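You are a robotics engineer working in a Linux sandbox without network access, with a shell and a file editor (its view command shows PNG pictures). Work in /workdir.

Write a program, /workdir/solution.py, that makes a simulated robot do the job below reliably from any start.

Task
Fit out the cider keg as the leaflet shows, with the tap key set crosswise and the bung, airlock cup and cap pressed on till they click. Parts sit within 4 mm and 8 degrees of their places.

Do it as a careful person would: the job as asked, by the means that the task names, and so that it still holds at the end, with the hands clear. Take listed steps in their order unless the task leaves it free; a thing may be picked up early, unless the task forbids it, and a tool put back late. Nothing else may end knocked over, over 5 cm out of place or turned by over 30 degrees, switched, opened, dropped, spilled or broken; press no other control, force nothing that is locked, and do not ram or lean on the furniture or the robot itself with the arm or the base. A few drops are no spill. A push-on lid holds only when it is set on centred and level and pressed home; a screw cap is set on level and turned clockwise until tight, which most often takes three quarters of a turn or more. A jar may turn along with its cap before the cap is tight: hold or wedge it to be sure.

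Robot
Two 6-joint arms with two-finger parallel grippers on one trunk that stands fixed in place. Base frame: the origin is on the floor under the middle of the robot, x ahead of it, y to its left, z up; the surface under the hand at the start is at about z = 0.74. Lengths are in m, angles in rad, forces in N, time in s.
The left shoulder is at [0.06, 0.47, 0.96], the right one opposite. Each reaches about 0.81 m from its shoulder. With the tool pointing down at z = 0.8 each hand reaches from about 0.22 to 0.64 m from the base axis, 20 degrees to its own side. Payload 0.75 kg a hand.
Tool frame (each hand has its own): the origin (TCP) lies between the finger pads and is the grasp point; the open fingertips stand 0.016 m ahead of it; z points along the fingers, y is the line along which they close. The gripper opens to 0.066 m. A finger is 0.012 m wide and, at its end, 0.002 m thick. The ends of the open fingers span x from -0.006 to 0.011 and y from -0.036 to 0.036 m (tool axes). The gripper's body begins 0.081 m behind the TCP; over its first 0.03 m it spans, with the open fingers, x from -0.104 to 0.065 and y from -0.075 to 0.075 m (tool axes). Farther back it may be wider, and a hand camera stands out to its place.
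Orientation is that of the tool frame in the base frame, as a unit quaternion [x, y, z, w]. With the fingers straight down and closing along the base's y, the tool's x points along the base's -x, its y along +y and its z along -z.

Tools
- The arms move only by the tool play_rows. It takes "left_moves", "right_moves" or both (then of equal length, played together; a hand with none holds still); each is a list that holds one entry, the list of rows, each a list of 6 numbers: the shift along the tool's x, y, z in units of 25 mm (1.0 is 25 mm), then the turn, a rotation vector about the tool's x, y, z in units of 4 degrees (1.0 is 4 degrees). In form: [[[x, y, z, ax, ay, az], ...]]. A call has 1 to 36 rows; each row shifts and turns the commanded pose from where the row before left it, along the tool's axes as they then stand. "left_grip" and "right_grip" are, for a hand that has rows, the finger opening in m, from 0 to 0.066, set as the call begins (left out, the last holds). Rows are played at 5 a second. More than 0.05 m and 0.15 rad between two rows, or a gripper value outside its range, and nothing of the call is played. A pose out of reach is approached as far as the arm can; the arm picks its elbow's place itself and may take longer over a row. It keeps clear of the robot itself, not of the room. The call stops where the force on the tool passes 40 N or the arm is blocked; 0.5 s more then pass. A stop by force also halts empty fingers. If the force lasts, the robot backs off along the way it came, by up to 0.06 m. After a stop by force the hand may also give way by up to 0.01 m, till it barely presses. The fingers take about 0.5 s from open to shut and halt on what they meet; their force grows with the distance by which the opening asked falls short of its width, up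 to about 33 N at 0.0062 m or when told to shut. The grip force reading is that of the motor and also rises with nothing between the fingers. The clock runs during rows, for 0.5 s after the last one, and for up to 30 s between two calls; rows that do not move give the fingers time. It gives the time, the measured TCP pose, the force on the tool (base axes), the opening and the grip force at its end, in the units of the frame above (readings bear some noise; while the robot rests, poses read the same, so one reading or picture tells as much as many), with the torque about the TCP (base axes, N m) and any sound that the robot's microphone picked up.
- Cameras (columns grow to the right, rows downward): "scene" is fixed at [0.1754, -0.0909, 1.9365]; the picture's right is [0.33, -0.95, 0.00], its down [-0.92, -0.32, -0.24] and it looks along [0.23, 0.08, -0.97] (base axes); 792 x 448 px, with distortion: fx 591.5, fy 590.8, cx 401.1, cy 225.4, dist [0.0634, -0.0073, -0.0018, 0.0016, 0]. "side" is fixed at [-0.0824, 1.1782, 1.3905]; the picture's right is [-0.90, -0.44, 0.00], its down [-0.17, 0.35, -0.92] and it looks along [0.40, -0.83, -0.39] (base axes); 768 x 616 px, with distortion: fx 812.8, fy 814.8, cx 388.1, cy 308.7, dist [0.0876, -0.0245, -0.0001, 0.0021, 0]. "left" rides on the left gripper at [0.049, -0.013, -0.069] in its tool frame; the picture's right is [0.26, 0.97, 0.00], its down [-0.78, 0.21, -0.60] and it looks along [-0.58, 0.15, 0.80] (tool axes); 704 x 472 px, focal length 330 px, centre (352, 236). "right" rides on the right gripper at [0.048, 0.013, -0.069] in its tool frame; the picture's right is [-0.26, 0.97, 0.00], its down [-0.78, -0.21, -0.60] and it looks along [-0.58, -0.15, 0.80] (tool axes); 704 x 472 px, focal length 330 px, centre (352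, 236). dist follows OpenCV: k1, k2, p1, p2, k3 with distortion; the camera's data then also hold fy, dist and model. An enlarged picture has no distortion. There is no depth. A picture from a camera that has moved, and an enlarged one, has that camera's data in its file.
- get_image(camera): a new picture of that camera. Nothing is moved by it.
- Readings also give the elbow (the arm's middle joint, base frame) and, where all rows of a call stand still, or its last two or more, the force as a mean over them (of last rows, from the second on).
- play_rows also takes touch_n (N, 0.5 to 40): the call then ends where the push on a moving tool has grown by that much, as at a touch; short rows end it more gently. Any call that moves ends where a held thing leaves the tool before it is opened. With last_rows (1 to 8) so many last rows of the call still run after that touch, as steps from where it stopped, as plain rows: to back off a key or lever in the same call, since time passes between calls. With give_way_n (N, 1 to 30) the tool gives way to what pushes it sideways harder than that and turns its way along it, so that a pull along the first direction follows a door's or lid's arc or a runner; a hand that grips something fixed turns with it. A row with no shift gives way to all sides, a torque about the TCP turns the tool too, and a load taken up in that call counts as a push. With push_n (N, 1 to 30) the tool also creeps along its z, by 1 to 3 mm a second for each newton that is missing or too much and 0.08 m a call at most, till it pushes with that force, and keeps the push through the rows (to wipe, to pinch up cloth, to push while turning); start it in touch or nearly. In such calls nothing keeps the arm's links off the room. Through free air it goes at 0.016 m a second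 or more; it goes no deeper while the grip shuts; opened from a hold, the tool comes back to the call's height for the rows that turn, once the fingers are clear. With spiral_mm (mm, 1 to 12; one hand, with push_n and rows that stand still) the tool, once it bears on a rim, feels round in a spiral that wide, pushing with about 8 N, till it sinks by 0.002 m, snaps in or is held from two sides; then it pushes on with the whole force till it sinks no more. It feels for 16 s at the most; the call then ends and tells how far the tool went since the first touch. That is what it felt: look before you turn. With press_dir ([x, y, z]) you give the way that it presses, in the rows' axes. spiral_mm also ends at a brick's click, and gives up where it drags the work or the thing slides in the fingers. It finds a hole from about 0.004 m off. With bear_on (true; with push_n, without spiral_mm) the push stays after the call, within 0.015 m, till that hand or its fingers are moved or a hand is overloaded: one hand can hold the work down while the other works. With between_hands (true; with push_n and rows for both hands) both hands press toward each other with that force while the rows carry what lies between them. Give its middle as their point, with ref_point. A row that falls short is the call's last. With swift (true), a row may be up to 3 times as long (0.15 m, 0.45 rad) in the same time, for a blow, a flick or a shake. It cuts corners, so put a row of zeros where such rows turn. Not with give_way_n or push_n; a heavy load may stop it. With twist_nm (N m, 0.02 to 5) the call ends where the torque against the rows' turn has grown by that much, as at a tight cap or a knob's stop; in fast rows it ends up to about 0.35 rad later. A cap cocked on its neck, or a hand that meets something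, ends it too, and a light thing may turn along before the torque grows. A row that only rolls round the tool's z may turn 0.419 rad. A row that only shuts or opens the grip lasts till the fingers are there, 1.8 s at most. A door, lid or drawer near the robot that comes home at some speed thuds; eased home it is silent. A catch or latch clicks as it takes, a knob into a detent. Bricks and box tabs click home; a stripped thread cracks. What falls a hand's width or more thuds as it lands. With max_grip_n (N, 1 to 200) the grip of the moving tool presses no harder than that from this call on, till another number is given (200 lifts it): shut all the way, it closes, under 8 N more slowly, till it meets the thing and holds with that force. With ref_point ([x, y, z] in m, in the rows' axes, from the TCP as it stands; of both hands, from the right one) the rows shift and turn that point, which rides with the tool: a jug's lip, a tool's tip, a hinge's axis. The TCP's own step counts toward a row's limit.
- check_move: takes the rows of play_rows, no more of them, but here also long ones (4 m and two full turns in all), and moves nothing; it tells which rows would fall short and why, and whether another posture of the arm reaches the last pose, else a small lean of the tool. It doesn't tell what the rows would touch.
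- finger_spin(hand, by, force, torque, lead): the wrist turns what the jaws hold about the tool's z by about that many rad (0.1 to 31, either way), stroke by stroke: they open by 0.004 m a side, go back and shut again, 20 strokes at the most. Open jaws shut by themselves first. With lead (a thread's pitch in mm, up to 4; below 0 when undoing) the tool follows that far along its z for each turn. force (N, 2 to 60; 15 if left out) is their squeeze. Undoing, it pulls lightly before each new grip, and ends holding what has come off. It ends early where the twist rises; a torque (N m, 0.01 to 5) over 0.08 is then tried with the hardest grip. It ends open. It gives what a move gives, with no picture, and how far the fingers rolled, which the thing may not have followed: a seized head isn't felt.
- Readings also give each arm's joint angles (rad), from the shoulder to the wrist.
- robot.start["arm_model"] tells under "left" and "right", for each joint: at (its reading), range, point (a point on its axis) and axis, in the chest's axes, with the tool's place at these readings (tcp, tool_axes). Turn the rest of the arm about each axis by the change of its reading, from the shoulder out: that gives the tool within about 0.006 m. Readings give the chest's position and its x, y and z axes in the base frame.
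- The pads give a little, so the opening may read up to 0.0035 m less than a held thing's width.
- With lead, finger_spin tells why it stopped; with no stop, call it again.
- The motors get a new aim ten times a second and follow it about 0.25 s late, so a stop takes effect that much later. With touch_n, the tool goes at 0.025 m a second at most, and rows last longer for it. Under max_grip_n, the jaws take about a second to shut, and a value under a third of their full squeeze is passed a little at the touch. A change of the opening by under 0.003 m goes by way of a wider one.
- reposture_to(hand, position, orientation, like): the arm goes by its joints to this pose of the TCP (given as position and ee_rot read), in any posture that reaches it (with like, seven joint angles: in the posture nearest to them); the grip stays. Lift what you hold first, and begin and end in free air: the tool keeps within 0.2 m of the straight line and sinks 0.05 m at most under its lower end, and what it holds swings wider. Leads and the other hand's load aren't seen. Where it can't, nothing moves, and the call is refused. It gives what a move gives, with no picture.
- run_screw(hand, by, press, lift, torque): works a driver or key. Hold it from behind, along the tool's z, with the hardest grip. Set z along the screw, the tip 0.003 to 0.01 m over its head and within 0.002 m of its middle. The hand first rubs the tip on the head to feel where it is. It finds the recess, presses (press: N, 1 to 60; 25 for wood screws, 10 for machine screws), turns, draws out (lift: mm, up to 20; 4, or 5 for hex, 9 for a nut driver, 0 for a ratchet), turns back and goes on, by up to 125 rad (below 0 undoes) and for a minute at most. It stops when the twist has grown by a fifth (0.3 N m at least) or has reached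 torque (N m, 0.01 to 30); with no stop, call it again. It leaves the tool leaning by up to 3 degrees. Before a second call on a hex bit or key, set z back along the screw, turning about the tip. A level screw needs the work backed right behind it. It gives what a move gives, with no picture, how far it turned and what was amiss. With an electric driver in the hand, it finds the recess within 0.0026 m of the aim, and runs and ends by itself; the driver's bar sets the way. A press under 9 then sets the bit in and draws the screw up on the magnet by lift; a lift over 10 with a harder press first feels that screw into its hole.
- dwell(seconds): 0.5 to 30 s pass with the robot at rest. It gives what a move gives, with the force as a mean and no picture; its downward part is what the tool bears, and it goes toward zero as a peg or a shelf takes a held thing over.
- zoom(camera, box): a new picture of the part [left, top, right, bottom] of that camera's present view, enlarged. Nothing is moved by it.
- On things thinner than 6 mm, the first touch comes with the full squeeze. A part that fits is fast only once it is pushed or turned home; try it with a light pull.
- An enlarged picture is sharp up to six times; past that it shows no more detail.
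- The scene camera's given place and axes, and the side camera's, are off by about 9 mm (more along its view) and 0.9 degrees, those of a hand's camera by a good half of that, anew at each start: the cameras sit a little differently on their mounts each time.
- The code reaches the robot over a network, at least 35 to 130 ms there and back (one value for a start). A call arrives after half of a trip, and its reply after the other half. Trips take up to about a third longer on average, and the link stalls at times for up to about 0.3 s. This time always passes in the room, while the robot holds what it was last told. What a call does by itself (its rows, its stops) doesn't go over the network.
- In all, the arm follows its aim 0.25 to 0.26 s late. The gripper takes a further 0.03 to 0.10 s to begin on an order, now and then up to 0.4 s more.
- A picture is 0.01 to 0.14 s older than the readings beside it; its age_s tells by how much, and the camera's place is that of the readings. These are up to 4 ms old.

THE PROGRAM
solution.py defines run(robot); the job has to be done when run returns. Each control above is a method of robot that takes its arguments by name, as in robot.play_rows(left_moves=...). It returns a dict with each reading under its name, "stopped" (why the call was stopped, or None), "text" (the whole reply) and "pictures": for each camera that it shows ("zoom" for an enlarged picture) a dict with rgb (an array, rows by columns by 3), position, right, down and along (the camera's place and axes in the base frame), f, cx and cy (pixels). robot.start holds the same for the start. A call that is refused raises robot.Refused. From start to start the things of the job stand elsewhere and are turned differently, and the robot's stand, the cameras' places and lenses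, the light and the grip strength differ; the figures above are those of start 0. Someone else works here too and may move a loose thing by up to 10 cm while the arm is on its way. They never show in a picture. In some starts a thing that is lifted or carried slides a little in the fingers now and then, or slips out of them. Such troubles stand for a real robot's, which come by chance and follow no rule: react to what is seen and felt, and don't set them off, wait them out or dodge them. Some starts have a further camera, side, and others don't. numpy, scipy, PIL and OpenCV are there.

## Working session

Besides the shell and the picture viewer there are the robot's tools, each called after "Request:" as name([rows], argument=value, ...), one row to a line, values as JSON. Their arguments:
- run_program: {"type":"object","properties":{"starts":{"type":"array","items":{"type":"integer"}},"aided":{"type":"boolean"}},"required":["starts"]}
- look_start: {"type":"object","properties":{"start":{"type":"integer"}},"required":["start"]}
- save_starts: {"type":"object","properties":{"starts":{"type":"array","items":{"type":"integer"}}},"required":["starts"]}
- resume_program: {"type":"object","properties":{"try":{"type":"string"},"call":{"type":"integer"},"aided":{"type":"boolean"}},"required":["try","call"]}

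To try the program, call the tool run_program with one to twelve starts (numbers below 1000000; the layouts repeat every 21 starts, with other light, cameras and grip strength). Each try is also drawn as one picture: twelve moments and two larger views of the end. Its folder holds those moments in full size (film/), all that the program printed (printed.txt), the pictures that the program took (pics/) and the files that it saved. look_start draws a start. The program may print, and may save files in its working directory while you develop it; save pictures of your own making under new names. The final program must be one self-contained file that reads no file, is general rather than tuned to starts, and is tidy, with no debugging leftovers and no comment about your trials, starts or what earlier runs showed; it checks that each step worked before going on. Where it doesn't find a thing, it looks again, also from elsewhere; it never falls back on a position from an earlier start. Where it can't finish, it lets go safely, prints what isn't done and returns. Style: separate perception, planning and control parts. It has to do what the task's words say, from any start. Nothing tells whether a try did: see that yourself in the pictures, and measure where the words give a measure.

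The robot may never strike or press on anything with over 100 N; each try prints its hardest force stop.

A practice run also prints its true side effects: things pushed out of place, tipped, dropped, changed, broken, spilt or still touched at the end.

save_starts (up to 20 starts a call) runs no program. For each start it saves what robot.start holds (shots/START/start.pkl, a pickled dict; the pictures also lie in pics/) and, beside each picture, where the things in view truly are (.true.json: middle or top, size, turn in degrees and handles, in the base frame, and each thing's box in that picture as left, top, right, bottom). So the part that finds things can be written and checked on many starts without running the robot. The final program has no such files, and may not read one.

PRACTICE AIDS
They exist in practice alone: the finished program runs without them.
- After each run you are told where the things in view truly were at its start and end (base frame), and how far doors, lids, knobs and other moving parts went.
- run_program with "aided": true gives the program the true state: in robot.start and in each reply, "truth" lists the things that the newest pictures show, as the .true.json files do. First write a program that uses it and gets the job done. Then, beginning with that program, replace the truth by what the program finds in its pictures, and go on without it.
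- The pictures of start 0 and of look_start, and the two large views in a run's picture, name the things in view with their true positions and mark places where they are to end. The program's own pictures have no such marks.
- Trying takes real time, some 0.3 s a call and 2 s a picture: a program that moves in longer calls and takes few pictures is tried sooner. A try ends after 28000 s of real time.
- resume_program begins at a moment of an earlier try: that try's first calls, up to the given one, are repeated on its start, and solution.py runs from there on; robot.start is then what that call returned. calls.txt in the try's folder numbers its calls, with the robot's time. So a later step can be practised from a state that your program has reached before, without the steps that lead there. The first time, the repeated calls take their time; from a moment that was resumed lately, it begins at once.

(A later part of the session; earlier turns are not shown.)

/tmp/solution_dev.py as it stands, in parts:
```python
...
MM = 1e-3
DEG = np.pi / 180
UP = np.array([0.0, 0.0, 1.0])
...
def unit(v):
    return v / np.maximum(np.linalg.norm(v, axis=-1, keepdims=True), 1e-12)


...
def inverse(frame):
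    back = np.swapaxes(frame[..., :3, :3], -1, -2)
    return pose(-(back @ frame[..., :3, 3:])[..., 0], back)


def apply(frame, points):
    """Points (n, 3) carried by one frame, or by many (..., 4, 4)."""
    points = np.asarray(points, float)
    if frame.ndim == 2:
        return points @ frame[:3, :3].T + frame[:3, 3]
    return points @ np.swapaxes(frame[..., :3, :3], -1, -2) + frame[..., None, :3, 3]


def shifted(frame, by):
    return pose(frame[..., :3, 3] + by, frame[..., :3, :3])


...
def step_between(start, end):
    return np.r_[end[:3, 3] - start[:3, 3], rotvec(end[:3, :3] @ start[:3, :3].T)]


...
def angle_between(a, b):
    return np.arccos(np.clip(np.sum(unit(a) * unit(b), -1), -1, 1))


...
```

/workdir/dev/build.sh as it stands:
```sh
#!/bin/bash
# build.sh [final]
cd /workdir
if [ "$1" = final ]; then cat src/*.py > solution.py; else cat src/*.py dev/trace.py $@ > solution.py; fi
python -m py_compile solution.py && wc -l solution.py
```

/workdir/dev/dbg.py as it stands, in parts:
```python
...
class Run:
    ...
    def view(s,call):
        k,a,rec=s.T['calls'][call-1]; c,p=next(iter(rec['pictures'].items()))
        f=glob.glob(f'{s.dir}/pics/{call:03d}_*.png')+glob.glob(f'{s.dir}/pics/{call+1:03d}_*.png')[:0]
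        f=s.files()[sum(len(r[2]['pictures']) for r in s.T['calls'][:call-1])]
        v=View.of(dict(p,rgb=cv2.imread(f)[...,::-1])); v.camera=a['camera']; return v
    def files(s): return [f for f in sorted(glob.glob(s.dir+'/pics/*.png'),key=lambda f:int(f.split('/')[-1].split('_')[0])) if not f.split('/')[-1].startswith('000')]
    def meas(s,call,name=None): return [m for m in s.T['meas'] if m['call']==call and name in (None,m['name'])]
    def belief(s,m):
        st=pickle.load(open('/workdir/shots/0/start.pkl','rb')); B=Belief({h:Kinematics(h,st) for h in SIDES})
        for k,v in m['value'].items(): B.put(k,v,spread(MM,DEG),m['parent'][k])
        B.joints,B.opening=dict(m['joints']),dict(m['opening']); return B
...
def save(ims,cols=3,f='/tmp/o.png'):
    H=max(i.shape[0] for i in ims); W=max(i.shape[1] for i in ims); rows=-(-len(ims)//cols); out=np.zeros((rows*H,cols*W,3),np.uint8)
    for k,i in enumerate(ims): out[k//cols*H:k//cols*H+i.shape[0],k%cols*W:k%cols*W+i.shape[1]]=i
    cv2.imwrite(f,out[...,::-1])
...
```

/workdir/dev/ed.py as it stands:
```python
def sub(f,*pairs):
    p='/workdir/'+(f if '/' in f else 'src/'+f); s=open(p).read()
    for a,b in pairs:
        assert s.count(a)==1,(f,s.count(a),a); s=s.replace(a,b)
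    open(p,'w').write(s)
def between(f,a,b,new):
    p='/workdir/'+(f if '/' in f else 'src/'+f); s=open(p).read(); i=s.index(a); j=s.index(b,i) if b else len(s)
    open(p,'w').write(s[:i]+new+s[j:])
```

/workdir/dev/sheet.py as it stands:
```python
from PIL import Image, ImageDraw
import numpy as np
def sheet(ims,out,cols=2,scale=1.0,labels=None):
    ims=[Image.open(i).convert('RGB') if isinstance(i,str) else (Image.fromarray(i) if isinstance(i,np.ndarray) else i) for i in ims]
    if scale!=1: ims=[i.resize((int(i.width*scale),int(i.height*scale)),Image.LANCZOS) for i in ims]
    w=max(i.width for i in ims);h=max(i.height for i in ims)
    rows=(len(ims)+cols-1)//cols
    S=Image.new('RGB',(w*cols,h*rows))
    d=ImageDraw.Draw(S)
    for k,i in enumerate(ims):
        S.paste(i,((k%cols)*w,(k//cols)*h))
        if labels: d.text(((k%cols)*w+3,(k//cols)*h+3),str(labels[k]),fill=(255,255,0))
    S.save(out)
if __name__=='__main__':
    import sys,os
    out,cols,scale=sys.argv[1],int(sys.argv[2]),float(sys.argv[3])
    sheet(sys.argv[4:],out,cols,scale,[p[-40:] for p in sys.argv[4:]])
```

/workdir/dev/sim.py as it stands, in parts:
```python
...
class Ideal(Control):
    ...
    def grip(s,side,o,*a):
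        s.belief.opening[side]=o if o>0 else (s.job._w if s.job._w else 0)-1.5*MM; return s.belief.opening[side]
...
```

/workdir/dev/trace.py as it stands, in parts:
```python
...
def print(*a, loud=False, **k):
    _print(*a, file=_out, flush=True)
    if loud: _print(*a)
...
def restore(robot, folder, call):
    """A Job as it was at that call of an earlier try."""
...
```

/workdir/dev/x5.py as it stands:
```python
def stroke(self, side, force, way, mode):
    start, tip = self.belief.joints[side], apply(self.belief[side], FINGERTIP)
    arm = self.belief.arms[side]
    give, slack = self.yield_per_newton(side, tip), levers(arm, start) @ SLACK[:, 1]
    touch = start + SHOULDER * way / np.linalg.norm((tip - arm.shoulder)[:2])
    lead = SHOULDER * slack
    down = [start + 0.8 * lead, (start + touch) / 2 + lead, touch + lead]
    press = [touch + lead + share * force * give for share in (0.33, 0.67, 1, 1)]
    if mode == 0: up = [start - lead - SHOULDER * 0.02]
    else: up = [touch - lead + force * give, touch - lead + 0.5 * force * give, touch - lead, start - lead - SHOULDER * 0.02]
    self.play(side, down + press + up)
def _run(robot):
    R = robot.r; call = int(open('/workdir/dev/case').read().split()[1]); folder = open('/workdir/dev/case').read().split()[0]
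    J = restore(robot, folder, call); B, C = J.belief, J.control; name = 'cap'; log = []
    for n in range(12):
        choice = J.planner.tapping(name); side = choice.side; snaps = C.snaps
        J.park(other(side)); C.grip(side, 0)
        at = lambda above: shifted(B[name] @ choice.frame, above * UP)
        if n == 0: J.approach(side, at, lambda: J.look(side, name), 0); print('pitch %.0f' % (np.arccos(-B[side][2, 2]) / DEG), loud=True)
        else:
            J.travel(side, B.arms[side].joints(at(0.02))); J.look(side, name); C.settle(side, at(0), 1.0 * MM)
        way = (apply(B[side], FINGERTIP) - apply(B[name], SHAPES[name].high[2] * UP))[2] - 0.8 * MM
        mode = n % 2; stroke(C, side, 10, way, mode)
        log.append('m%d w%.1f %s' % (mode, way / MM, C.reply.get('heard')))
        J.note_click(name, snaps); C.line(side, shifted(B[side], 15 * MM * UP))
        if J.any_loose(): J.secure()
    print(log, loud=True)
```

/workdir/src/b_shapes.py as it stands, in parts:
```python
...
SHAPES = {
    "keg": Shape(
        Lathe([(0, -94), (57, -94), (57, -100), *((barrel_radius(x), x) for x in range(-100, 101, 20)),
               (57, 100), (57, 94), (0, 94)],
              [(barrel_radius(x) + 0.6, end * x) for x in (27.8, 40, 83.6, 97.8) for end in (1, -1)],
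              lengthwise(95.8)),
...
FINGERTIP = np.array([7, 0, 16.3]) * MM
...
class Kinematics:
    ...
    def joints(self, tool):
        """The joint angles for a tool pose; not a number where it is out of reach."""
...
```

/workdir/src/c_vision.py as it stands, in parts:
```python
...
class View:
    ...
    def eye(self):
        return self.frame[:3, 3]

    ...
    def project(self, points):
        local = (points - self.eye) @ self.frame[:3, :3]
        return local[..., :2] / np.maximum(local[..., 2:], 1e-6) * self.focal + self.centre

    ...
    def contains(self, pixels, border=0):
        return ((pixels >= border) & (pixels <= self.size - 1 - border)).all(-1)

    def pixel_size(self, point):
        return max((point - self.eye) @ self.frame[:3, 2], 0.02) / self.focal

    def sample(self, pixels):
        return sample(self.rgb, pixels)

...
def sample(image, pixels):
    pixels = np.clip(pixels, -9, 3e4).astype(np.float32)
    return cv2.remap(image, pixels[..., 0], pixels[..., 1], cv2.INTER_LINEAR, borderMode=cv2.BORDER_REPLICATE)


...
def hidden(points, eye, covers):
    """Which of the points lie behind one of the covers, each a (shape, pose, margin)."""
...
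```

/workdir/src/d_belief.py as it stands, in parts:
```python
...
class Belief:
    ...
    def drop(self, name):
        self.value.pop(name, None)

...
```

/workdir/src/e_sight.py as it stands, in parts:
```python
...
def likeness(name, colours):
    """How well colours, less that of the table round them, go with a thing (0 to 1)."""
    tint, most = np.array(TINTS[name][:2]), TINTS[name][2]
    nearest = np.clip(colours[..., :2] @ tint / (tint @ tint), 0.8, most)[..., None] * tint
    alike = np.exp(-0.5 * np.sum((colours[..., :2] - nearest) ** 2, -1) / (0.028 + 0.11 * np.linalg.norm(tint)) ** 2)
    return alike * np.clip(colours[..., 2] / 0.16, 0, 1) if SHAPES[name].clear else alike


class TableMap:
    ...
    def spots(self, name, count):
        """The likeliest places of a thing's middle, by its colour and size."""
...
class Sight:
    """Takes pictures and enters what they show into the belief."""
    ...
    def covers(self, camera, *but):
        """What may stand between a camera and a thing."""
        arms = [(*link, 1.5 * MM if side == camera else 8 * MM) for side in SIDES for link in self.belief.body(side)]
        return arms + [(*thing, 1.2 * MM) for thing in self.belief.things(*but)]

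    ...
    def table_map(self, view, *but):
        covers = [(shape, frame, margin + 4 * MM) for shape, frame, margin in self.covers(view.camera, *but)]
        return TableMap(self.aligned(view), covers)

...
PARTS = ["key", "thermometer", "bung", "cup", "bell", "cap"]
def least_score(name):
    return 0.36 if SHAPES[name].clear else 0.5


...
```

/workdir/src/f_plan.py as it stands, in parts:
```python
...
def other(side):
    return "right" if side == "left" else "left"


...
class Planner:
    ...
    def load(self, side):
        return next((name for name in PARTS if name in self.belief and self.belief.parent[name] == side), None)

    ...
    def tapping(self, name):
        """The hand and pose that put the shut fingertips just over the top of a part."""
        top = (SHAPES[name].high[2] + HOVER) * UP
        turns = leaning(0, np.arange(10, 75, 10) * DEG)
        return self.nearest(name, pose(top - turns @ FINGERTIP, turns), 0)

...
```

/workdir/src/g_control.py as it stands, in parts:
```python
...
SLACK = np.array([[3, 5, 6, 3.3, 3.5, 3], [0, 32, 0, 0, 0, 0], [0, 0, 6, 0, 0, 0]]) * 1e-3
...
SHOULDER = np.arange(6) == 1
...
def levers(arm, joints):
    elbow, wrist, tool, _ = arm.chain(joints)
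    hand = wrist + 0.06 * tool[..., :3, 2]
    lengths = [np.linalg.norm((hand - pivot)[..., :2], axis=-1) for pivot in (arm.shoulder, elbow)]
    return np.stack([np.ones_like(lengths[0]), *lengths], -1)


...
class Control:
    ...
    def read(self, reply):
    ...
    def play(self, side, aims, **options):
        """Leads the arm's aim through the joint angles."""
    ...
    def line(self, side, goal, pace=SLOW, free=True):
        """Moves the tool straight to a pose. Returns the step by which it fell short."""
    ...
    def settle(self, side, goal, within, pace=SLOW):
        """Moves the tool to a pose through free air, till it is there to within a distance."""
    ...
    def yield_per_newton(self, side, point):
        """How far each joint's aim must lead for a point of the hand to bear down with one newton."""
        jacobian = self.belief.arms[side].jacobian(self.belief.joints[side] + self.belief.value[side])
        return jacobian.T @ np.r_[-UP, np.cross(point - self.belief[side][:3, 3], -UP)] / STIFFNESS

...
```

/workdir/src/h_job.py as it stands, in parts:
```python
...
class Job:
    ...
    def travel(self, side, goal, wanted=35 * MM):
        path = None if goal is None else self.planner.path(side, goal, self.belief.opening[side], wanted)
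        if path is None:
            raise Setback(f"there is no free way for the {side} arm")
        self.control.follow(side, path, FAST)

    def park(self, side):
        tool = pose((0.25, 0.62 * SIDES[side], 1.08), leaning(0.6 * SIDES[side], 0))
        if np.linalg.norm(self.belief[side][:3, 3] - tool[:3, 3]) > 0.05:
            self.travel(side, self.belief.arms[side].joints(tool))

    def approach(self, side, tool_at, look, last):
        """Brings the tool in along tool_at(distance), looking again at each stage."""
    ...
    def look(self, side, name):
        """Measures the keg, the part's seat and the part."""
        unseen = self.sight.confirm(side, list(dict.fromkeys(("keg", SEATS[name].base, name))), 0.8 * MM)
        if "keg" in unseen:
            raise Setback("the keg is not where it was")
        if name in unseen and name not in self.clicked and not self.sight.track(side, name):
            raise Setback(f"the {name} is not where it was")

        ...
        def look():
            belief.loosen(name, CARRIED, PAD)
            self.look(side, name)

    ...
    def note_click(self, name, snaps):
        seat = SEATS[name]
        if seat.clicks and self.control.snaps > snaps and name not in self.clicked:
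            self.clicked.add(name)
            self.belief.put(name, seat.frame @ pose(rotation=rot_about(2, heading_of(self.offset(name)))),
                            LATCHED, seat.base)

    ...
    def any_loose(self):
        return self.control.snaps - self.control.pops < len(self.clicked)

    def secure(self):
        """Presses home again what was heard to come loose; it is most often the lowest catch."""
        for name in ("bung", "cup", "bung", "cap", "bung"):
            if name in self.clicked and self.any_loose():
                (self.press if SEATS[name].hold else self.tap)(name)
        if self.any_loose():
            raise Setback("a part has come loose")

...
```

```bash
cd /workdir; python - <<'E'
exec(open('/workdir/dev/ed.py').read())
sub('dev/x5.py',("    lead = SHOULDER * slack\n","    lead = SHOULDER * slack; give = give * np.where(SHOULDER, 1, mode); mode = 0\n"),
 ("range(12)","range(36)"),("mode = n % 2;","mode = (0.5, 0.8, 1.1)[n % 3];"),("'m%d w%.1f %s' % (mode, way / MM, C.reply.get('heard'))","(mode, 'pop' in str(C.reply.get('heard')))"),
 ("print(log, loud=True)","print({m: ''.join('P' if p else '.' for k, p in log if k == m) for m, _ in log}, loud=True)"))
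E
bash dev/build.sh dev/x5.py
```

```text
2116 solution.py
```

Request:
resume_program(try="031_start16", call=288)

```text
start 16: the program ran to its end; ended at 1413 s after 777 calls; force stops 0; side effects: none; picture: runs/033_start16/film.png
truly, at the start (base frame, m): oak keg middle [0.504, -0.028, 0.831], turned 19.0 degrees; tap key middle [0.649, 0.212, 0.811], turned -129.0 degrees; dial thermometer middle [0.412, 0.325, 0.778], turned -157.0 degrees; airlock bell middle [0.335, -0.342, 0.763], turned 86.0 degrees; bored bung middle [0.481, 0.152, 0.755], turned 161.0 degrees; airlock cup middle [0.446, -0.225, 0.779], turned 14.0 degrees; airlock cap middle [0.513, -0.336, 0.753], turned 125.0 degrees
truly, at the end (base frame, m): oak keg middle [0.503, -0.027, 0.831], turned 19.0 degrees; tap key middle [0.612, 0.01, 0.815], turned 111.0 degrees; dial thermometer middle [0.429, -0.052, 0.901], turned 93.0 degrees; airlock bell middle [0.475, -0.036, 0.973], turned -170.0 degrees; bored bung middle [0.478, -0.036, 0.918], turned 149.0 degrees; airlock cup middle [0.478, -0.036, 0.951], turned -19.0 degrees; airlock cap middle [0.478, -0.035, 0.989], turned -109.0 degrees; low fitting block middle [0.59, -0.25, 0.754], turned -90.0 degrees; tall fitting block middle [0.67, 0.237, 0.776], turned -128.0 degrees
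pitch 30
{0.5: 'P.PP..P....P', 0.8: '.....P..P.PP', 1.1: '..P..P..P.P.'}
real 693 s cpu 23 s calls 777 pics 182
```

```bash
cd /workdir; python - <<'E'
exec(open('/workdir/dev/ed.py').read())
sub('dev/x5.py',("give = give * np.where(SHOULDER, 1, mode); mode = 0\n","force = mode; mode = 0\n"),
 ("(0.5, 0.8, 1.1)","(2, 4, 6.5)"))
E
bash dev/build.sh dev/x5.py
```

```text
2116 solution.py
```

Request:
resume_program(try="031_start16", call=288)

```text
start 16: the program ran to its end; ended at 1260 s after 679 calls; force stops 0; side effects: none; picture: runs/034_start16/film.png
truly, at the start (base frame, m): oak keg middle [0.504, -0.028, 0.831], turned 19.0 degrees; tap key middle [0.649, 0.212, 0.811], turned -129.0 degrees; dial thermometer middle [0.412, 0.325, 0.778], turned -157.0 degrees; airlock bell middle [0.335, -0.342, 0.763], turned 86.0 degrees; bored bung middle [0.481, 0.152, 0.755], turned 161.0 degrees; airlock cup middle [0.446, -0.225, 0.779], turned 14.0 degrees; airlock cap middle [0.513, -0.336, 0.753], turned 125.0 degrees
truly, at the end (base frame, m): oak keg middle [0.503, -0.028, 0.831], turned 19.0 degrees; tap key middle [0.612, 0.01, 0.815], turned 109.0 degrees; dial thermometer middle [0.429, -0.053, 0.901], turned 93.0 degrees; airlock bell middle [0.477, -0.037, 0.973], turned 173.0 degrees; bored bung middle [0.477, -0.037, 0.918], turned 128.0 degrees; airlock cup middle [0.477, -0.037, 0.951], turned -39.0 degrees; airlock cap middle [0.477, -0.037, 0.989], turned -139.0 degrees; low fitting block middle [0.59, -0.25, 0.754], turned -90.0 degrees; tall fitting block middle [0.67, 0.237, 0.776], turned -128.0 degrees
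pitch 31
{2: 'P..P........', 4: '..P.P.PP....', 6.5: 'P.....P....P'}
real 583 s cpu 20 s calls 679 pics 157
```

```bash
cd /workdir; grep -E "TEXT|PRESS|cap in seat" runs/034_start16/log.txt | head -24 | cut -c1-100
```

```text
      cap in seat: [0.2 0.4 1.4] tilt [0.2 -0.4]
      cap in seat: [0.2 0.4 1.2] tilt [0.2 -0.3]
      cap in seat: [0.2 0.4 1.2] tilt [0.2 -0.4]
   #13 TEXT heard: pop, snap
#14 t=453 PRESS bung
   #25 TEXT heard: snap
      cap in seat: [0.1 0.3 0.6] tilt [0.1 -0.3]
      cap in seat: [0.0 0.3 0.9] tilt [0.1 -0.4]
   #42 TEXT heard: pop
#43 t=488 PRESS bung
   #52 TEXT heard: snap
   #56 TEXT heard: pop
      cap in seat: [0.1 0.4 1.2] tilt [0.1 -0.4]
#63 t=513 PRESS bung
   #73 TEXT heard: snap
   #77 TEXT heard: pop
      cap in seat: [0.1 0.3 1.4] tilt [0.1 -0.4]
#84 t=540 PRESS bung
   #96 TEXT heard: snap
   #100 TEXT heard: pop
      cap in seat: [0.2 0.3 1.5] tilt [0.1 -0.4]
#109 t=570 PRESS bung
   #119 TEXT heard: snap
      cap in seat: [0.2 0.3 1.5] tilt [0.1 -0.4]
```

```bash
cd /workdir; cat > dev/x5.py <<'E'
def stroke(self, side, force, level, mode):
    arm, start = self.belief.arms[side], self.belief.joints[side]
    tip = apply(self.belief[side], FINGERTIP); reach = np.linalg.norm((tip - arm.shoulder)[:2])
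    slack = levers(arm, start) @ SLACK[:, 1]
    self.play(side, [start + SHOULDER * (slack + share * max(tip[2] - level - 2.5 * MM, 1 * MM) / reach) for share in (0, 0.5, 1)])
    tip, now = apply(self.belief[side], FINGERTIP), self.belief.joints[side]
    give = self.yield_per_newton(side, tip)
    touch = np.where(SHOULDER, self.aim[side] + (tip[2] - level) / reach, now)
    note = 'w%.1f lead%.0f/%.0f' % ((tip[2] - level) / MM, (self.aim[side][1] - now[1]) * 1e3, slack * 1e3)
    press = [touch + share * force * give for share in (0, 0.5, 1, 1)]
    self.play(side, press + [start - SHOULDER * (slack + 0.02)])
    return note
def _run(robot):
    call = int(open('/workdir/dev/case').read().split()[1]); folder = open('/workdir/dev/case').read().split()[0]
    J = restore(robot, folder, call); B, C = J.belief, J.control; name = 'cap'; log = []
    for n in range(36):
        choice = J.planner.tapping(name); side = choice.side; snaps, pops = C.snaps, C.pops
        J.park(other(side)); C.grip(side, 0)
        at = lambda above: shifted(B[name] @ choice.frame, above * UP)
        if n == 0: J.approach(side, at, lambda: J.look(side, name), 0.002); print('pitch %.0f' % (np.arccos(-B[side][2, 2]) / DEG), loud=True)
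        else:
            J.travel(side, B.arms[side].joints(at(0.02))); J.look(side, name); C.settle(side, at(0.002), 1.0 * MM)
        level = apply(B[name], SHAPES[name].high[2] * UP)[2] + 0.8 * MM
        mode = (4, 8, 12)[n % 3]; note = stroke(C, side, mode, level, 0)
        log.append((mode, C.pops > pops)); print('STROKE', mode, note, C.snaps - snaps, C.pops - pops)
        J.note_click(name, snaps); C.line(side, shifted(B[side], 15 * MM * UP))
        if J.any_loose():
            with contextlib.suppress(Setback): J.secure()
    print({m: ''.join('P' if p else '.' for k, p in log if k == m) for m, _ in log}, loud=True)
E
bash dev/build.sh dev/x5.py
```

```text
2118 solution.py
```

Request:
resume_program(try="031_start16", call=288)

```text
start 16: the program ran to its end; ended at 1397 s after 796 calls; force stops 0; side effects: none; picture: runs/035_start16/film.png
truly, at the start (base frame, m): oak keg middle [0.504, -0.028, 0.831], turned 19.0 degrees; tap key middle [0.649, 0.212, 0.811], turned -129.0 degrees; dial thermometer middle [0.412, 0.325, 0.778], turned -157.0 degrees; airlock bell middle [0.335, -0.342, 0.763], turned 86.0 degrees; bored bung middle [0.481, 0.152, 0.755], turned 161.0 degrees; airlock cup middle [0.446, -0.225, 0.779], turned 14.0 degrees; airlock cap middle [0.513, -0.336, 0.753], turned 125.0 degrees
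truly, at the end (base frame, m): oak keg middle [0.503, -0.028, 0.831], turned 19.0 degrees; tap key middle [0.611, 0.01, 0.815], turned 110.0 degrees; dial thermometer middle [0.428, -0.053, 0.901], turned 91.0 degrees; airlock bell middle [0.474, -0.037, 0.973], turned 174.0 degrees; bored bung middle [0.477, -0.037, 0.918], turned 127.0 degrees; airlock cup middle [0.477, -0.037, 0.951], turned -41.0 degrees; airlock cap middle [0.477, -0.037, 0.989], turned -141.0 degrees; low fitting block middle [0.59, -0.25, 0.754], turned -90.0 degrees; tall fitting block middle [0.67, 0.237, 0.776], turned -128.0 degrees
pitch 30
{4: '.PPPPP.P..PP', 8: 'PPPPPPP.PPPP', 12: 'P.PPPPPPPPPP'}
real 922 s cpu 20 s calls 796 pics 176
```

```bash
cd /workdir; grep -E "STROKE" runs/035_start16/log.txt | cut -c8- | paste - - - - ; grep -E "PRESS|TEXT.*pop" runs/03[2345]_start16/log.txt | grep -c PRESS
```

```text
4 w0.7 lead19/22 1 0	8 w1.5 lead20/22 0 1	12 w2.5 lead22/22 0 1	4 w0.4 lead15/22 0 2
8 w1.2 lead20/22 0 1	12 w1.2 lead20/22 0 0	4 w3.8 lead23/22 0 1	8 w3.3 lead25/22 0 1
12 w1.4 lead20/22 0 1	4 w2.0 lead21/22 0 1	8 w0.4 lead21/22 0 1	12 w0.5 lead20/22 0 1
4 w2.9 lead23/22 0 1	8 w-0.6 lead20/22 0 1	12 w2.8 lead22/22 0 1	4 w0.7 lead16/22 0 1
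8 w1.5 lead25/22 0 1	12 w3.7 lead25/22 0 1	4 w0.3 lead18/22 0 0	8 w1.9 lead23/22 0 1
12 w1.2 lead19/22 0 1	4 w4.6 lead24/22 0 1	8 w-0.1 lead17/22 0 0	12 w0.8 lead18/22 0 1
4 w1.9 lead26/22 0 0	8 w0.9 lead19/22 0 1	12 w1.2 lead20/22 0 1	4 w3.7 lead24/22 0 0
8 w0.6 lead19/22 0 1	12 w2.1 lead21/22 0 1	4 w2.0 lead23/22 0 1	8 w1.1 lead20/22 0 1
12 w1.6 lead21/22 0 1	4 w0.5 lead15/22 0 1	8 w2.5 lead22/22 0 1	12 w0.9 lead23/22 0 1
103
```

```bash
cd /workdir; python - <<'E'
exec(open('/workdir/dev/ed.py').read())
s=open('dev/x5.py').read()
s='''def stroke(self, side, mode, level, _):
    arm, start = self.belief.arms[side], self.belief.joints[side]
    tip = apply(self.belief[side], FINGERTIP); reach = np.linalg.norm((tip - arm.shoulder)[:2])
    slack = levers(arm, start) @ SLACK[:, 1]; give = self.yield_per_newton(side, tip); pops = self.pops
    force, gain, split = mode; way = (tip[2] - level) / reach
    give = give * np.where(SHOULDER, 1, gain)
    down = [start + SHOULDER * (0.95 * slack + share * way) for share in np.linspace(0, 1, 6)]
    press = [down[-1] + share * force * give for share in np.linspace(0, 1, 9)[1:]]
    up = [start - SHOULDER * (slack + 0.02)]
    if split: self.play(side, down + press); a = self.pops - pops; self.play(side, up); return 'w%.1f press%d' % (way * reach / MM, a)
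    self.play(side, down + press + up); return 'w%.1f' % (way * reach / MM)
'''+s[s.index('def _run'):].replace("(4, 8, 12)[n % 3]","((5, 1, 1), (5, 1, 0), (5, 0.4, 0))[n % 3]")
open('dev/x5.py','w').write(s)
E
bash dev/build.sh dev/x5.py
```

```text
2117 solution.py
```

Request:
resume_program(try="031_start16", call=288)

```text
start 16: the program ran to its end; ended at 1420 s after 764 calls; force stops 0; side effects: none; picture: runs/036_start16/film.png
truly, at the start (base frame, m): oak keg middle [0.504, -0.028, 0.831], turned 19.0 degrees; tap key middle [0.649, 0.212, 0.811], turned -129.0 degrees; dial thermometer middle [0.412, 0.325, 0.778], turned -157.0 degrees; airlock bell middle [0.335, -0.342, 0.763], turned 86.0 degrees; bored bung middle [0.481, 0.152, 0.755], turned 161.0 degrees; airlock cup middle [0.446, -0.225, 0.779], turned 14.0 degrees; airlock cap middle [0.513, -0.336, 0.753], turned 125.0 degrees
truly, at the end (base frame, m): oak keg middle [0.503, -0.027, 0.831], turned 19.0 degrees; tap key middle [0.611, 0.01, 0.815], turned 110.0 degrees; dial thermometer middle [0.429, -0.053, 0.901], turned 91.0 degrees; airlock bell middle [0.475, -0.037, 0.973], turned -173.0 degrees; bored bung middle [0.478, -0.036, 0.918], turned 144.0 degrees; airlock cup middle [0.478, -0.036, 0.951], turned -24.0 degrees; airlock cap middle [0.478, -0.037, 0.99], turned -123.0 degrees; low fitting block middle [0.59, -0.25, 0.754], turned -90.0 degrees; tall fitting block middle [0.67, 0.237, 0.776], turned -128.0 degrees
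pitch 30
{(5, 1, 1): '.PPPPPPPP..P', (5, 1, 0): '..PPPP.PPPPP', (5, 0.4, 0): '.PPPPPPP.PPP'}
real 1109 s cpu 19 s calls 764 pics 168
```

```bash
cd /workdir; grep -E "STROKE" runs/036_start16/log.txt | cut -c8- | paste - - - 
```

```text
(5, 1, 1) w3.6 press0 1 0	(5, 1, 0) w3.7 0 0	(5, 0.4, 0) w7.7 0 0
(5, 1, 1) w6.8 press1 0 1	(5, 1, 0) w7.5 0 0	(5, 0.4, 0) w6.7 0 1
(5, 1, 1) w5.3 press0 0 1	(5, 1, 0) w8.5 0 1	(5, 0.4, 0) w2.1 0 1
(5, 1, 1) w5.4 press0 0 1	(5, 1, 0) w6.2 0 1	(5, 0.4, 0) w7.0 0 1
(5, 1, 1) w6.4 press1 0 1	(5, 1, 0) w5.9 0 1	(5, 0.4, 0) w5.2 0 1
(5, 1, 1) w7.4 press0 0 1	(5, 1, 0) w5.0 0 1	(5, 0.4, 0) w7.1 0 1
(5, 1, 1) w7.4 press1 0 1	(5, 1, 0) w7.2 0 0	(5, 0.4, 0) w5.7 0 1
(5, 1, 1) w6.8 press0 0 1	(5, 1, 0) w5.1 0 1	(5, 0.4, 0) w5.8 0 1
(5, 1, 1) w7.9 press1 0 1	(5, 1, 0) w6.5 0 1	(5, 0.4, 0) w9.6 0 0
(5, 1, 1) w6.9 press0 0 0	(5, 1, 0) w4.1 0 1	(5, 0.4, 0) w3.6 0 1
(5, 1, 1) w6.0 press0 0 0	(5, 1, 0) w5.0 0 1	(5, 0.4, 0) w5.9 0 1
(5, 1, 1) w6.2 press0 0 1	(5, 1, 0) w7.0 0 1	(5, 0.4, 0) w7.5 0 1
```

```bash
cd /workdir; cat > /tmp/v.py <<'E'
import pickle,collections,numpy as np
for r in ('032','033','034','035','036'):
    T=pickle.load(open(f'/workdir/runs/{r}_start16/trace.pkl','rb')); C=collections.Counter(); N=collections.Counter()
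    for k,a,rec in T['calls']:
        if k!='play_rows': continue
        side='left' if 'left_moves' in a else 'right'; g=a.get(side+'_grip'); n=len(a[side+'_moves'][0])
        kind=('grip%.0f->%.0f'%(g*1e3,round(rec[side+'_finger_gap']*1e2)*10) if g is not None else 'rows%d%s'%(n,' shut' if rec[side+'_finger_gap']<0.003 else ''))
        N[kind]+=1; C[kind]+=str(rec.get('heard')).count('pop')
    print(r,{k:'%d/%d'%(v,N[k]) for k,v in C.items() if v})
E
python /tmp/v.py
```

```text
032 {'grip0->0': '7/12', 'rows9 shut': '2/8', 'rows11 shut': '2/6'}
033 {'grip0->0': '22/36', 'rows8 shut': '1/16', 'rows9 shut': '14/53'}
034 {'grip0->0': '14/37', 'rows8 shut': '1/21', 'grip0->30': '1/25', 'rows9 shut': '9/37'}
035 {'grip0->0': '23/36', 'rows8 shut': '1/7', 'rows6 shut': '7/36', 'grip0->40': '1/1'}
036 {'grip0->0': '15/36', 'rows14 shut': '4/12', 'rows16 shut': '8/24', 'rows2': '1/30', 'rows9 shut': '1/19'}
```

```bash
cd /workdir; grep -B3 -E "STROKE" runs/035_start16/log.txt | awk '/TEXT/{t=$0} /STROKE/{print $2,$3,$4,(prev ~ /pop/ ? "POP":"")} {prev=$0}' | sort -n | paste - - - -
```

```text
4 w0.3 lead18/22 	4 w0.4 lead15/22 	4 w0.5 lead15/22 	4 w0.7 lead16/22 
4 w0.7 lead19/22 	4 w1.9 lead26/22 	4 w2.0 lead21/22 	4 w2.0 lead23/22 
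4 w2.9 lead23/22 	4 w3.7 lead24/22 	4 w3.8 lead23/22 POP	4 w4.6 lead24/22 
8 w-0.1 lead17/22 	8 w-0.6 lead20/22 	8 w0.4 lead21/22 POP	8 w0.6 lead19/22 POP
8 w0.9 lead19/22 POP	8 w1.1 lead20/22 	8 w1.2 lead20/22 	8 w1.5 lead20/22 POP
8 w1.5 lead25/22 	8 w1.9 lead23/22 POP	8 w2.5 lead22/22 	8 w3.3 lead25/22 
12 w0.5 lead20/22 	12 w0.8 lead18/22 POP	12 w0.9 lead23/22 	12 w1.2 lead19/22 
12 w1.2 lead20/22 	12 w1.2 lead20/22 	12 w1.4 lead20/22 	12 w1.6 lead21/22 
12 w2.1 lead21/22 	12 w2.5 lead22/22 	12 w2.8 lead22/22 	12 w3.7 lead25/22 
```

```bash
cd /workdir; sed -n 1,68p src/c_vision.py; cat > /tmp/v.py <<'E'
exec(open('/workdir/dev/dbg.py').read())
MOUTHS={"bell":(9*MM,11*MM),"cap":(18.3*MM,21*MM)}
def ratio(view,name,frame,covers):
    bore,outer=MOUTHS[name]; eye=apply(inverse(frame),view.eye); top=SHAPES[name].high[2]
    end=top if eye[2]>top/2 else 0; facing=abs(unit(eye-end*UP)[2])
    a=np.linspace(0,2*np.pi,36,endpoint=False); circle=np.c_[np.cos(a),np.sin(a),0*a]
    out=[]
    for radii in (np.array([0.2,0.5,0.75])*bore,[(bore+outer)/2]):
        P=apply(frame,np.vstack([r*circle for r in radii])+end*UP); px=view.project(P)
        ok=view.contains(px)&~hidden(P,view.eye,covers)
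        if ok.mean()<0.5: return None
        out.append(np.median(view.sample(px[ok][None])[0].mean(-1)))
    return end>0,facing,out[0]/out[1],(outer-bore)/view.pixel_size(frame[:3,3])
import collections
S=collections.defaultdict(list)
for d in sorted(glob.glob('/workdir/runs/031_start*'))+sorted(glob.glob('/workdir/runs/029_start1[0379]')):
    R=Run(d.split('/')[-1]); fl=R.files(); R.files=lambda fl=fl:fl
    for m in R.T['meas']:
        if m['name'] in MOUTHS and m['score']>0.5:
            v=R.view(m['call']).at(m['cam']); B=R.belief(m); s=Sight.__new__(Sight); s.belief=B
            r=ratio(v,m['name'],m['frame'],s.covers(m['camera'],m['name']))
            if r: S[m['name'],m['camera']=='scene',r[0]!=(R.n==8 and m['name']=='bell')].append((r[1],r[2],r[3],R.n,m['call']))
for k,v in S.items():
    v=np.array(v); print(k,len(v))
    for lo,hi in((0,.25),(.25,.5),(.5,1.1)):
        w=v[(v[:,0]>=lo)&(v[:,0]<hi)]
        if len(w): print('  facing',lo,len(w),np.percentile(w[:,1],[0,5,50,95,100]),'px',w[:,2].min(), w[w[:,1].argmin(),3:],w[w[:,1].argmax(),3:])
E
python /tmp/v.py
```

```text
# ======================================================================================
# Perception: pictures, edge matching and pose fitting
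# ======================================================================================

class View:
    """A picture without lens distortion and the pose of the camera that took it."""

    def __init__(self, rgb, frame, focal, centre):
        self.rgb, self.frame, self.focal = np.asarray(rgb, np.float32), frame, focal
        self.centre, self.size = np.array(centre, float), np.array(rgb.shape[1::-1])

    @classmethod
    def of(cls, picture):
        axes = np.array([picture["right"], picture["down"], picture["along"]]).T
        frame = pose(picture["position"], Rotation.from_matrix(axes).as_matrix())
        return cls(picture["rgb"], frame, picture["f"], (picture["cx"] - 0.5, picture["cy"] - 0.5))

    @property
    def eye(self):
        return self.frame[:3, 3]

    def at(self, frame):
        return View(self.rgb, frame, self.focal, self.centre)

    def project(self, points):
        local = (points - self.eye) @ self.frame[:3, :3]
        return local[..., :2] / np.maximum(local[..., 2:], 1e-6) * self.focal + self.centre

    def rays(self, pixels):
        flat = (np.asarray(pixels, float) - self.centre) / self.focal
        return np.concatenate([flat, np.ones_like(flat[..., :1])], -1) @ self.frame[:3, :3].T

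    def on_level(self, pixels, height):
        rays = self.rays(pixels)
        return self.eye + rays * (height - self.eye[2]) / np.minimum(rays[..., 2:], -1e-6)

    def contains(self, pixels, border=0):
        return ((pixels >= border) & (pixels <= self.size - 1 - border)).all(-1)

    def pixel_size(self, point):
        return max((point - self.eye) @ self.frame[:3, 2], 0.02) / self.focal

    def sample(self, pixels):
        return sample(self.rgb, pixels)

    def aimed(self, point, half_width, cell):
        """The picture as a camera turned to the point would have taken it, a pixel to a cell."""
        half = int(half_width / cell)
        turn = rot_between(self.frame[:3, 2], point - self.eye) @ self.frame[:3, :3]
        out = View(np.zeros((2 * half + 1, 2 * half + 1, 3)), pose(self.eye, turn),
                   np.linalg.norm(point - self.eye) / cell, (half, half))
        pixels = self.project(self.eye + out.rays(np.indices(out.size).T))
        shrink = cell / self.pixel_size(point)
        source = cv2.GaussianBlur(self.rgb, (0, 0), 0.4 * shrink) if shrink > 1.3 else self.rgb
        out.rgb = sample(source, pixels)
        return out, self.contains(pixels, 2)


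def sample(image, pixels):
    pixels = np.clip(pixels, -9, 3e4).astype(np.float32)
    return cv2.remap(image, pixels[..., 0], pixels[..., 1], cv2.INTER_LINEAR, borderMode=cv2.BORDER_REPLICATE)


RAY_STEPS = np.r_[0.8, 1.6, 2.6, np.arange(4, 30, 2.0), np.geomspace(30, 300, 24)] * MM


('cap', True, np.True_) 32
  facing 0.5 32 [1.06 1.22 1.43 1.68 1.69] px 4.723903588881116 [ 17. 282.] [  8. 326.]
('bell', True, False) 5
  facing 0.5 5 [1.11 1.11 1.11 1.13 1.13] px 5.821173293215455 [  1. 163.] [  1. 135.]
('bell', True, np.True_) 17
  facing 0.5 17 [1.04 1.08 1.17 1.3  1.33] px 3.524190592710544 [ 17. 255.] [  8. 104.]
('bell', False, np.True_) 119
  facing 0 41 [0.48 0.49 1.24 1.73 2.08] px 5.5265053269005655 [  9. 279.] [ 17. 237.]
  facing 0.25 49 [0.84 0.86 1.12 1.66 2.91] px 4.364504255179191 [ 18. 205.] [ 18. 197.]
  facing 0.5 29 [0.98 0.98 1.07 1.26 1.32] px 4.19554487205043 [ 16. 242.] [ 16. 256.]
('cap', False, np.True_) 136
  facing 0 35 [0.71 0.75 1.   2.09 2.47] px 6.628046737425623 [ 19. 263.] [ 11. 277.]
  facing 0.25 48 [0.7  0.77 1.07 2.04 2.5 ] px 5.987394269016896 [ 13. 337.] [  6. 251.]
  facing 0.5 53 [0.67 0.74 0.94 1.3  1.46] px 4.5202496477291065 [ 12. 295.] [  9. 308.]
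('bell', False, np.False_) 4
  facing 0 2 [0.9  0.9  0.96 1.02 1.02] px 6.793018361829223 [  8. 257.] [  8. 263.]
  facing 0.25 2 [0.83 0.84 0.91 0.99 0.99] px 11.27455653122183 [  8. 253.] [  8. 255.]
('cap', False, False) 7
  facing 0 3 [0.67 0.67 0.7  0.77 0.78] px 14.097908092418455 [  9. 317.] [  9. 313.]
  facing 0.25 4 [0.31 0.32 0.38 0.56 0.59] px 11.983446779282204 [  9. 331.] [  9. 322.]
```

```bash
cd /workdir; cat > /tmp/v.py <<'E'
exec(open('/workdir/dev/dbg.py').read())
np.set_printoptions(precision=1)
for d in sorted(glob.glob('/workdir/runs/02[89]_start*')+glob.glob('/workdir/runs/031_start*')):
    T=pickle.load(open(d+'/trace.pkl','rb')); out=[]; seen=set()
    for m in T['meas']:
        n=m['name']
        if n in PARTS and m['parent'][n]==m['camera']:
            key=(n,m['camera'])
            st=step_between(m['expected'],m['frame']); mid=SHAPES[n].middle
            dd=np.linalg.norm(apply(m['expected'],mid)-apply(m['frame'],mid))/MM; ang=angle_between(m['expected'][:3,2],m['frame'][:3,2])/DEG
            if key in seen and (dd>2.0 or ang>4 or m['score']<least_score(n)): out.append('#%d %s %.1fmm %.0fdeg s%.2f'%(m['call'],n[:4],dd,ang,m['score']))
            seen.add(key)
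    if out: print(d.split('/')[-1],out[:6])
E
python /tmp/v.py
```

```text
028_start0 ['#52 key 3.2mm 3deg s0.83', '#76 ther 0.0mm 0deg s0.00', '#76 ther 0.0mm 0deg s0.00', '#121 bung 2.1mm 3deg s0.84', '#212 bell 3.4mm 1deg s0.91']
028_start7 ['#57 key 1.1mm 4deg s0.70', '#99 ther 2.4mm 2deg s0.70']
029_start10 ['#121 ther 2.9mm 2deg s0.80']
029_start17 ['#139 ther 2.2mm 2deg s0.88']
029_start19 ['#149 bung 2.1mm 3deg s0.81']
029_start5 ['#127 ther 2.2mm 2deg s0.71', '#145 bung 0.0mm 0deg s0.00', '#145 bung 0.0mm 0deg s0.00', '#147 bung 0.0mm 0deg s0.00', '#150 bung 0.0mm 0deg s0.00', '#153 bung 0.0mm 0deg s0.00']
031_start12 ['#96 ther 2.1mm 2deg s0.73']
031_start14 ['#58 key 2.0mm 1deg s0.77']
031_start15 ['#142 ther 2.4mm 2deg s0.80']
031_start16 ['#65 key 2.1mm 4deg s0.74', '#116 ther 2.8mm 2deg s0.71']
031_start8 ['#145 ther 2.5mm 1deg s0.80', '#338 bell 3.5mm 0deg s0.83', '#350 bell 3.4mm 0deg s0.78']
031_start9 ['#108 key 0.6mm 4deg s0.73', '#133 ther 0.1mm 1deg s0.41', '#133 ther 0.1mm 1deg s0.41', '#201 bung 1.6mm 5deg s0.77']
```

```bash
cd /workdir; cat > /tmp/v.py <<'E'
exec(open('/workdir/dev/dbg.py').read())
R=Run('031_start1'); m=R.meas(121)[0]; B=R.belief(m); s=Sight.__new__(Sight); s.belief=B; B.drop('thermometer')
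v=R.view(113); t=s.table_map(v,'thermometer'); print(np.array(t.spots('thermometer',12))[:,:2].T)
a=likeness('thermometer',t.colours)*t.free
im=np.dstack([a,a,t.free*0.4])*255; c=np.clip(128+t.colours*300,0,255)
save([np.flip(x,(0,1)).astype(np.uint8) for x in (im,c)],2)
E
python /tmp/v.py
```

```text
[[ 0.63  0.17  0.17  0.71  0.89  0.87  0.17  0.17  0.17  0.77  0.17  0.78]
 [ 0.02  0.61  0.47  0.23  0.46  0.56  0.36  0.31  0.23  0.57  0.18 -0.61]]
```

View /tmp/o.png

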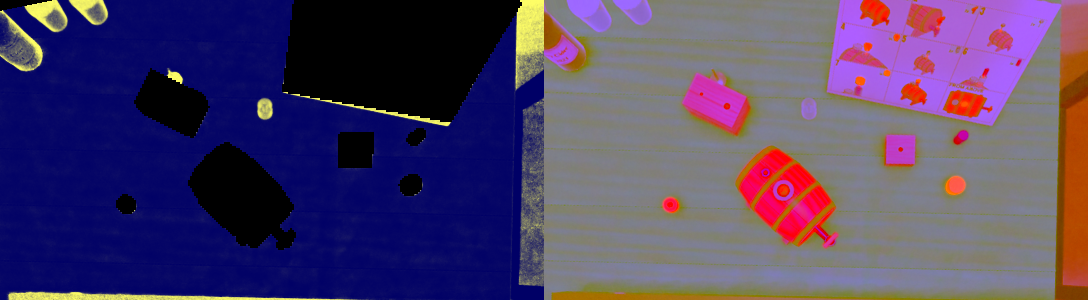

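```bash
cd /workdir; cat > /tmp/v.py <<'E'
exec(open('/workdir/dev/dbg.py').read())
ims=[]
for d in sorted(glob.glob('/workdir/runs/031_start*')):
    R=Run(d.split('/')[-1]); m=R.T['meas'][-1]; c=[i+1 for i,(k,a,r) in enumerate(R.T['calls']) if r['pictures']][0]
    v=R.view(c).at(m['value']['scene camera'])
    g=np.stack(np.meshgrid(np.arange(1.0,0.1,-.005),np.arange(.8,-.8,-.005),0.74,indexing='ij'),-1)[:,:,0]
    im=v.sample(v.project(g)); im[~v.contains(v.project(g))]=0; im=im.astype(np.uint8).copy()
    for x in (.75,.17): im[int((1-x)/.005),::3]=(255,0,0)
    for y in (.5,-.6): im[::3,int((.8-y)/.005)]=(255,0,0)
    ims.append(im)
save(ims,4)
E
python /tmp/v.py
```

```text
(no output)
```

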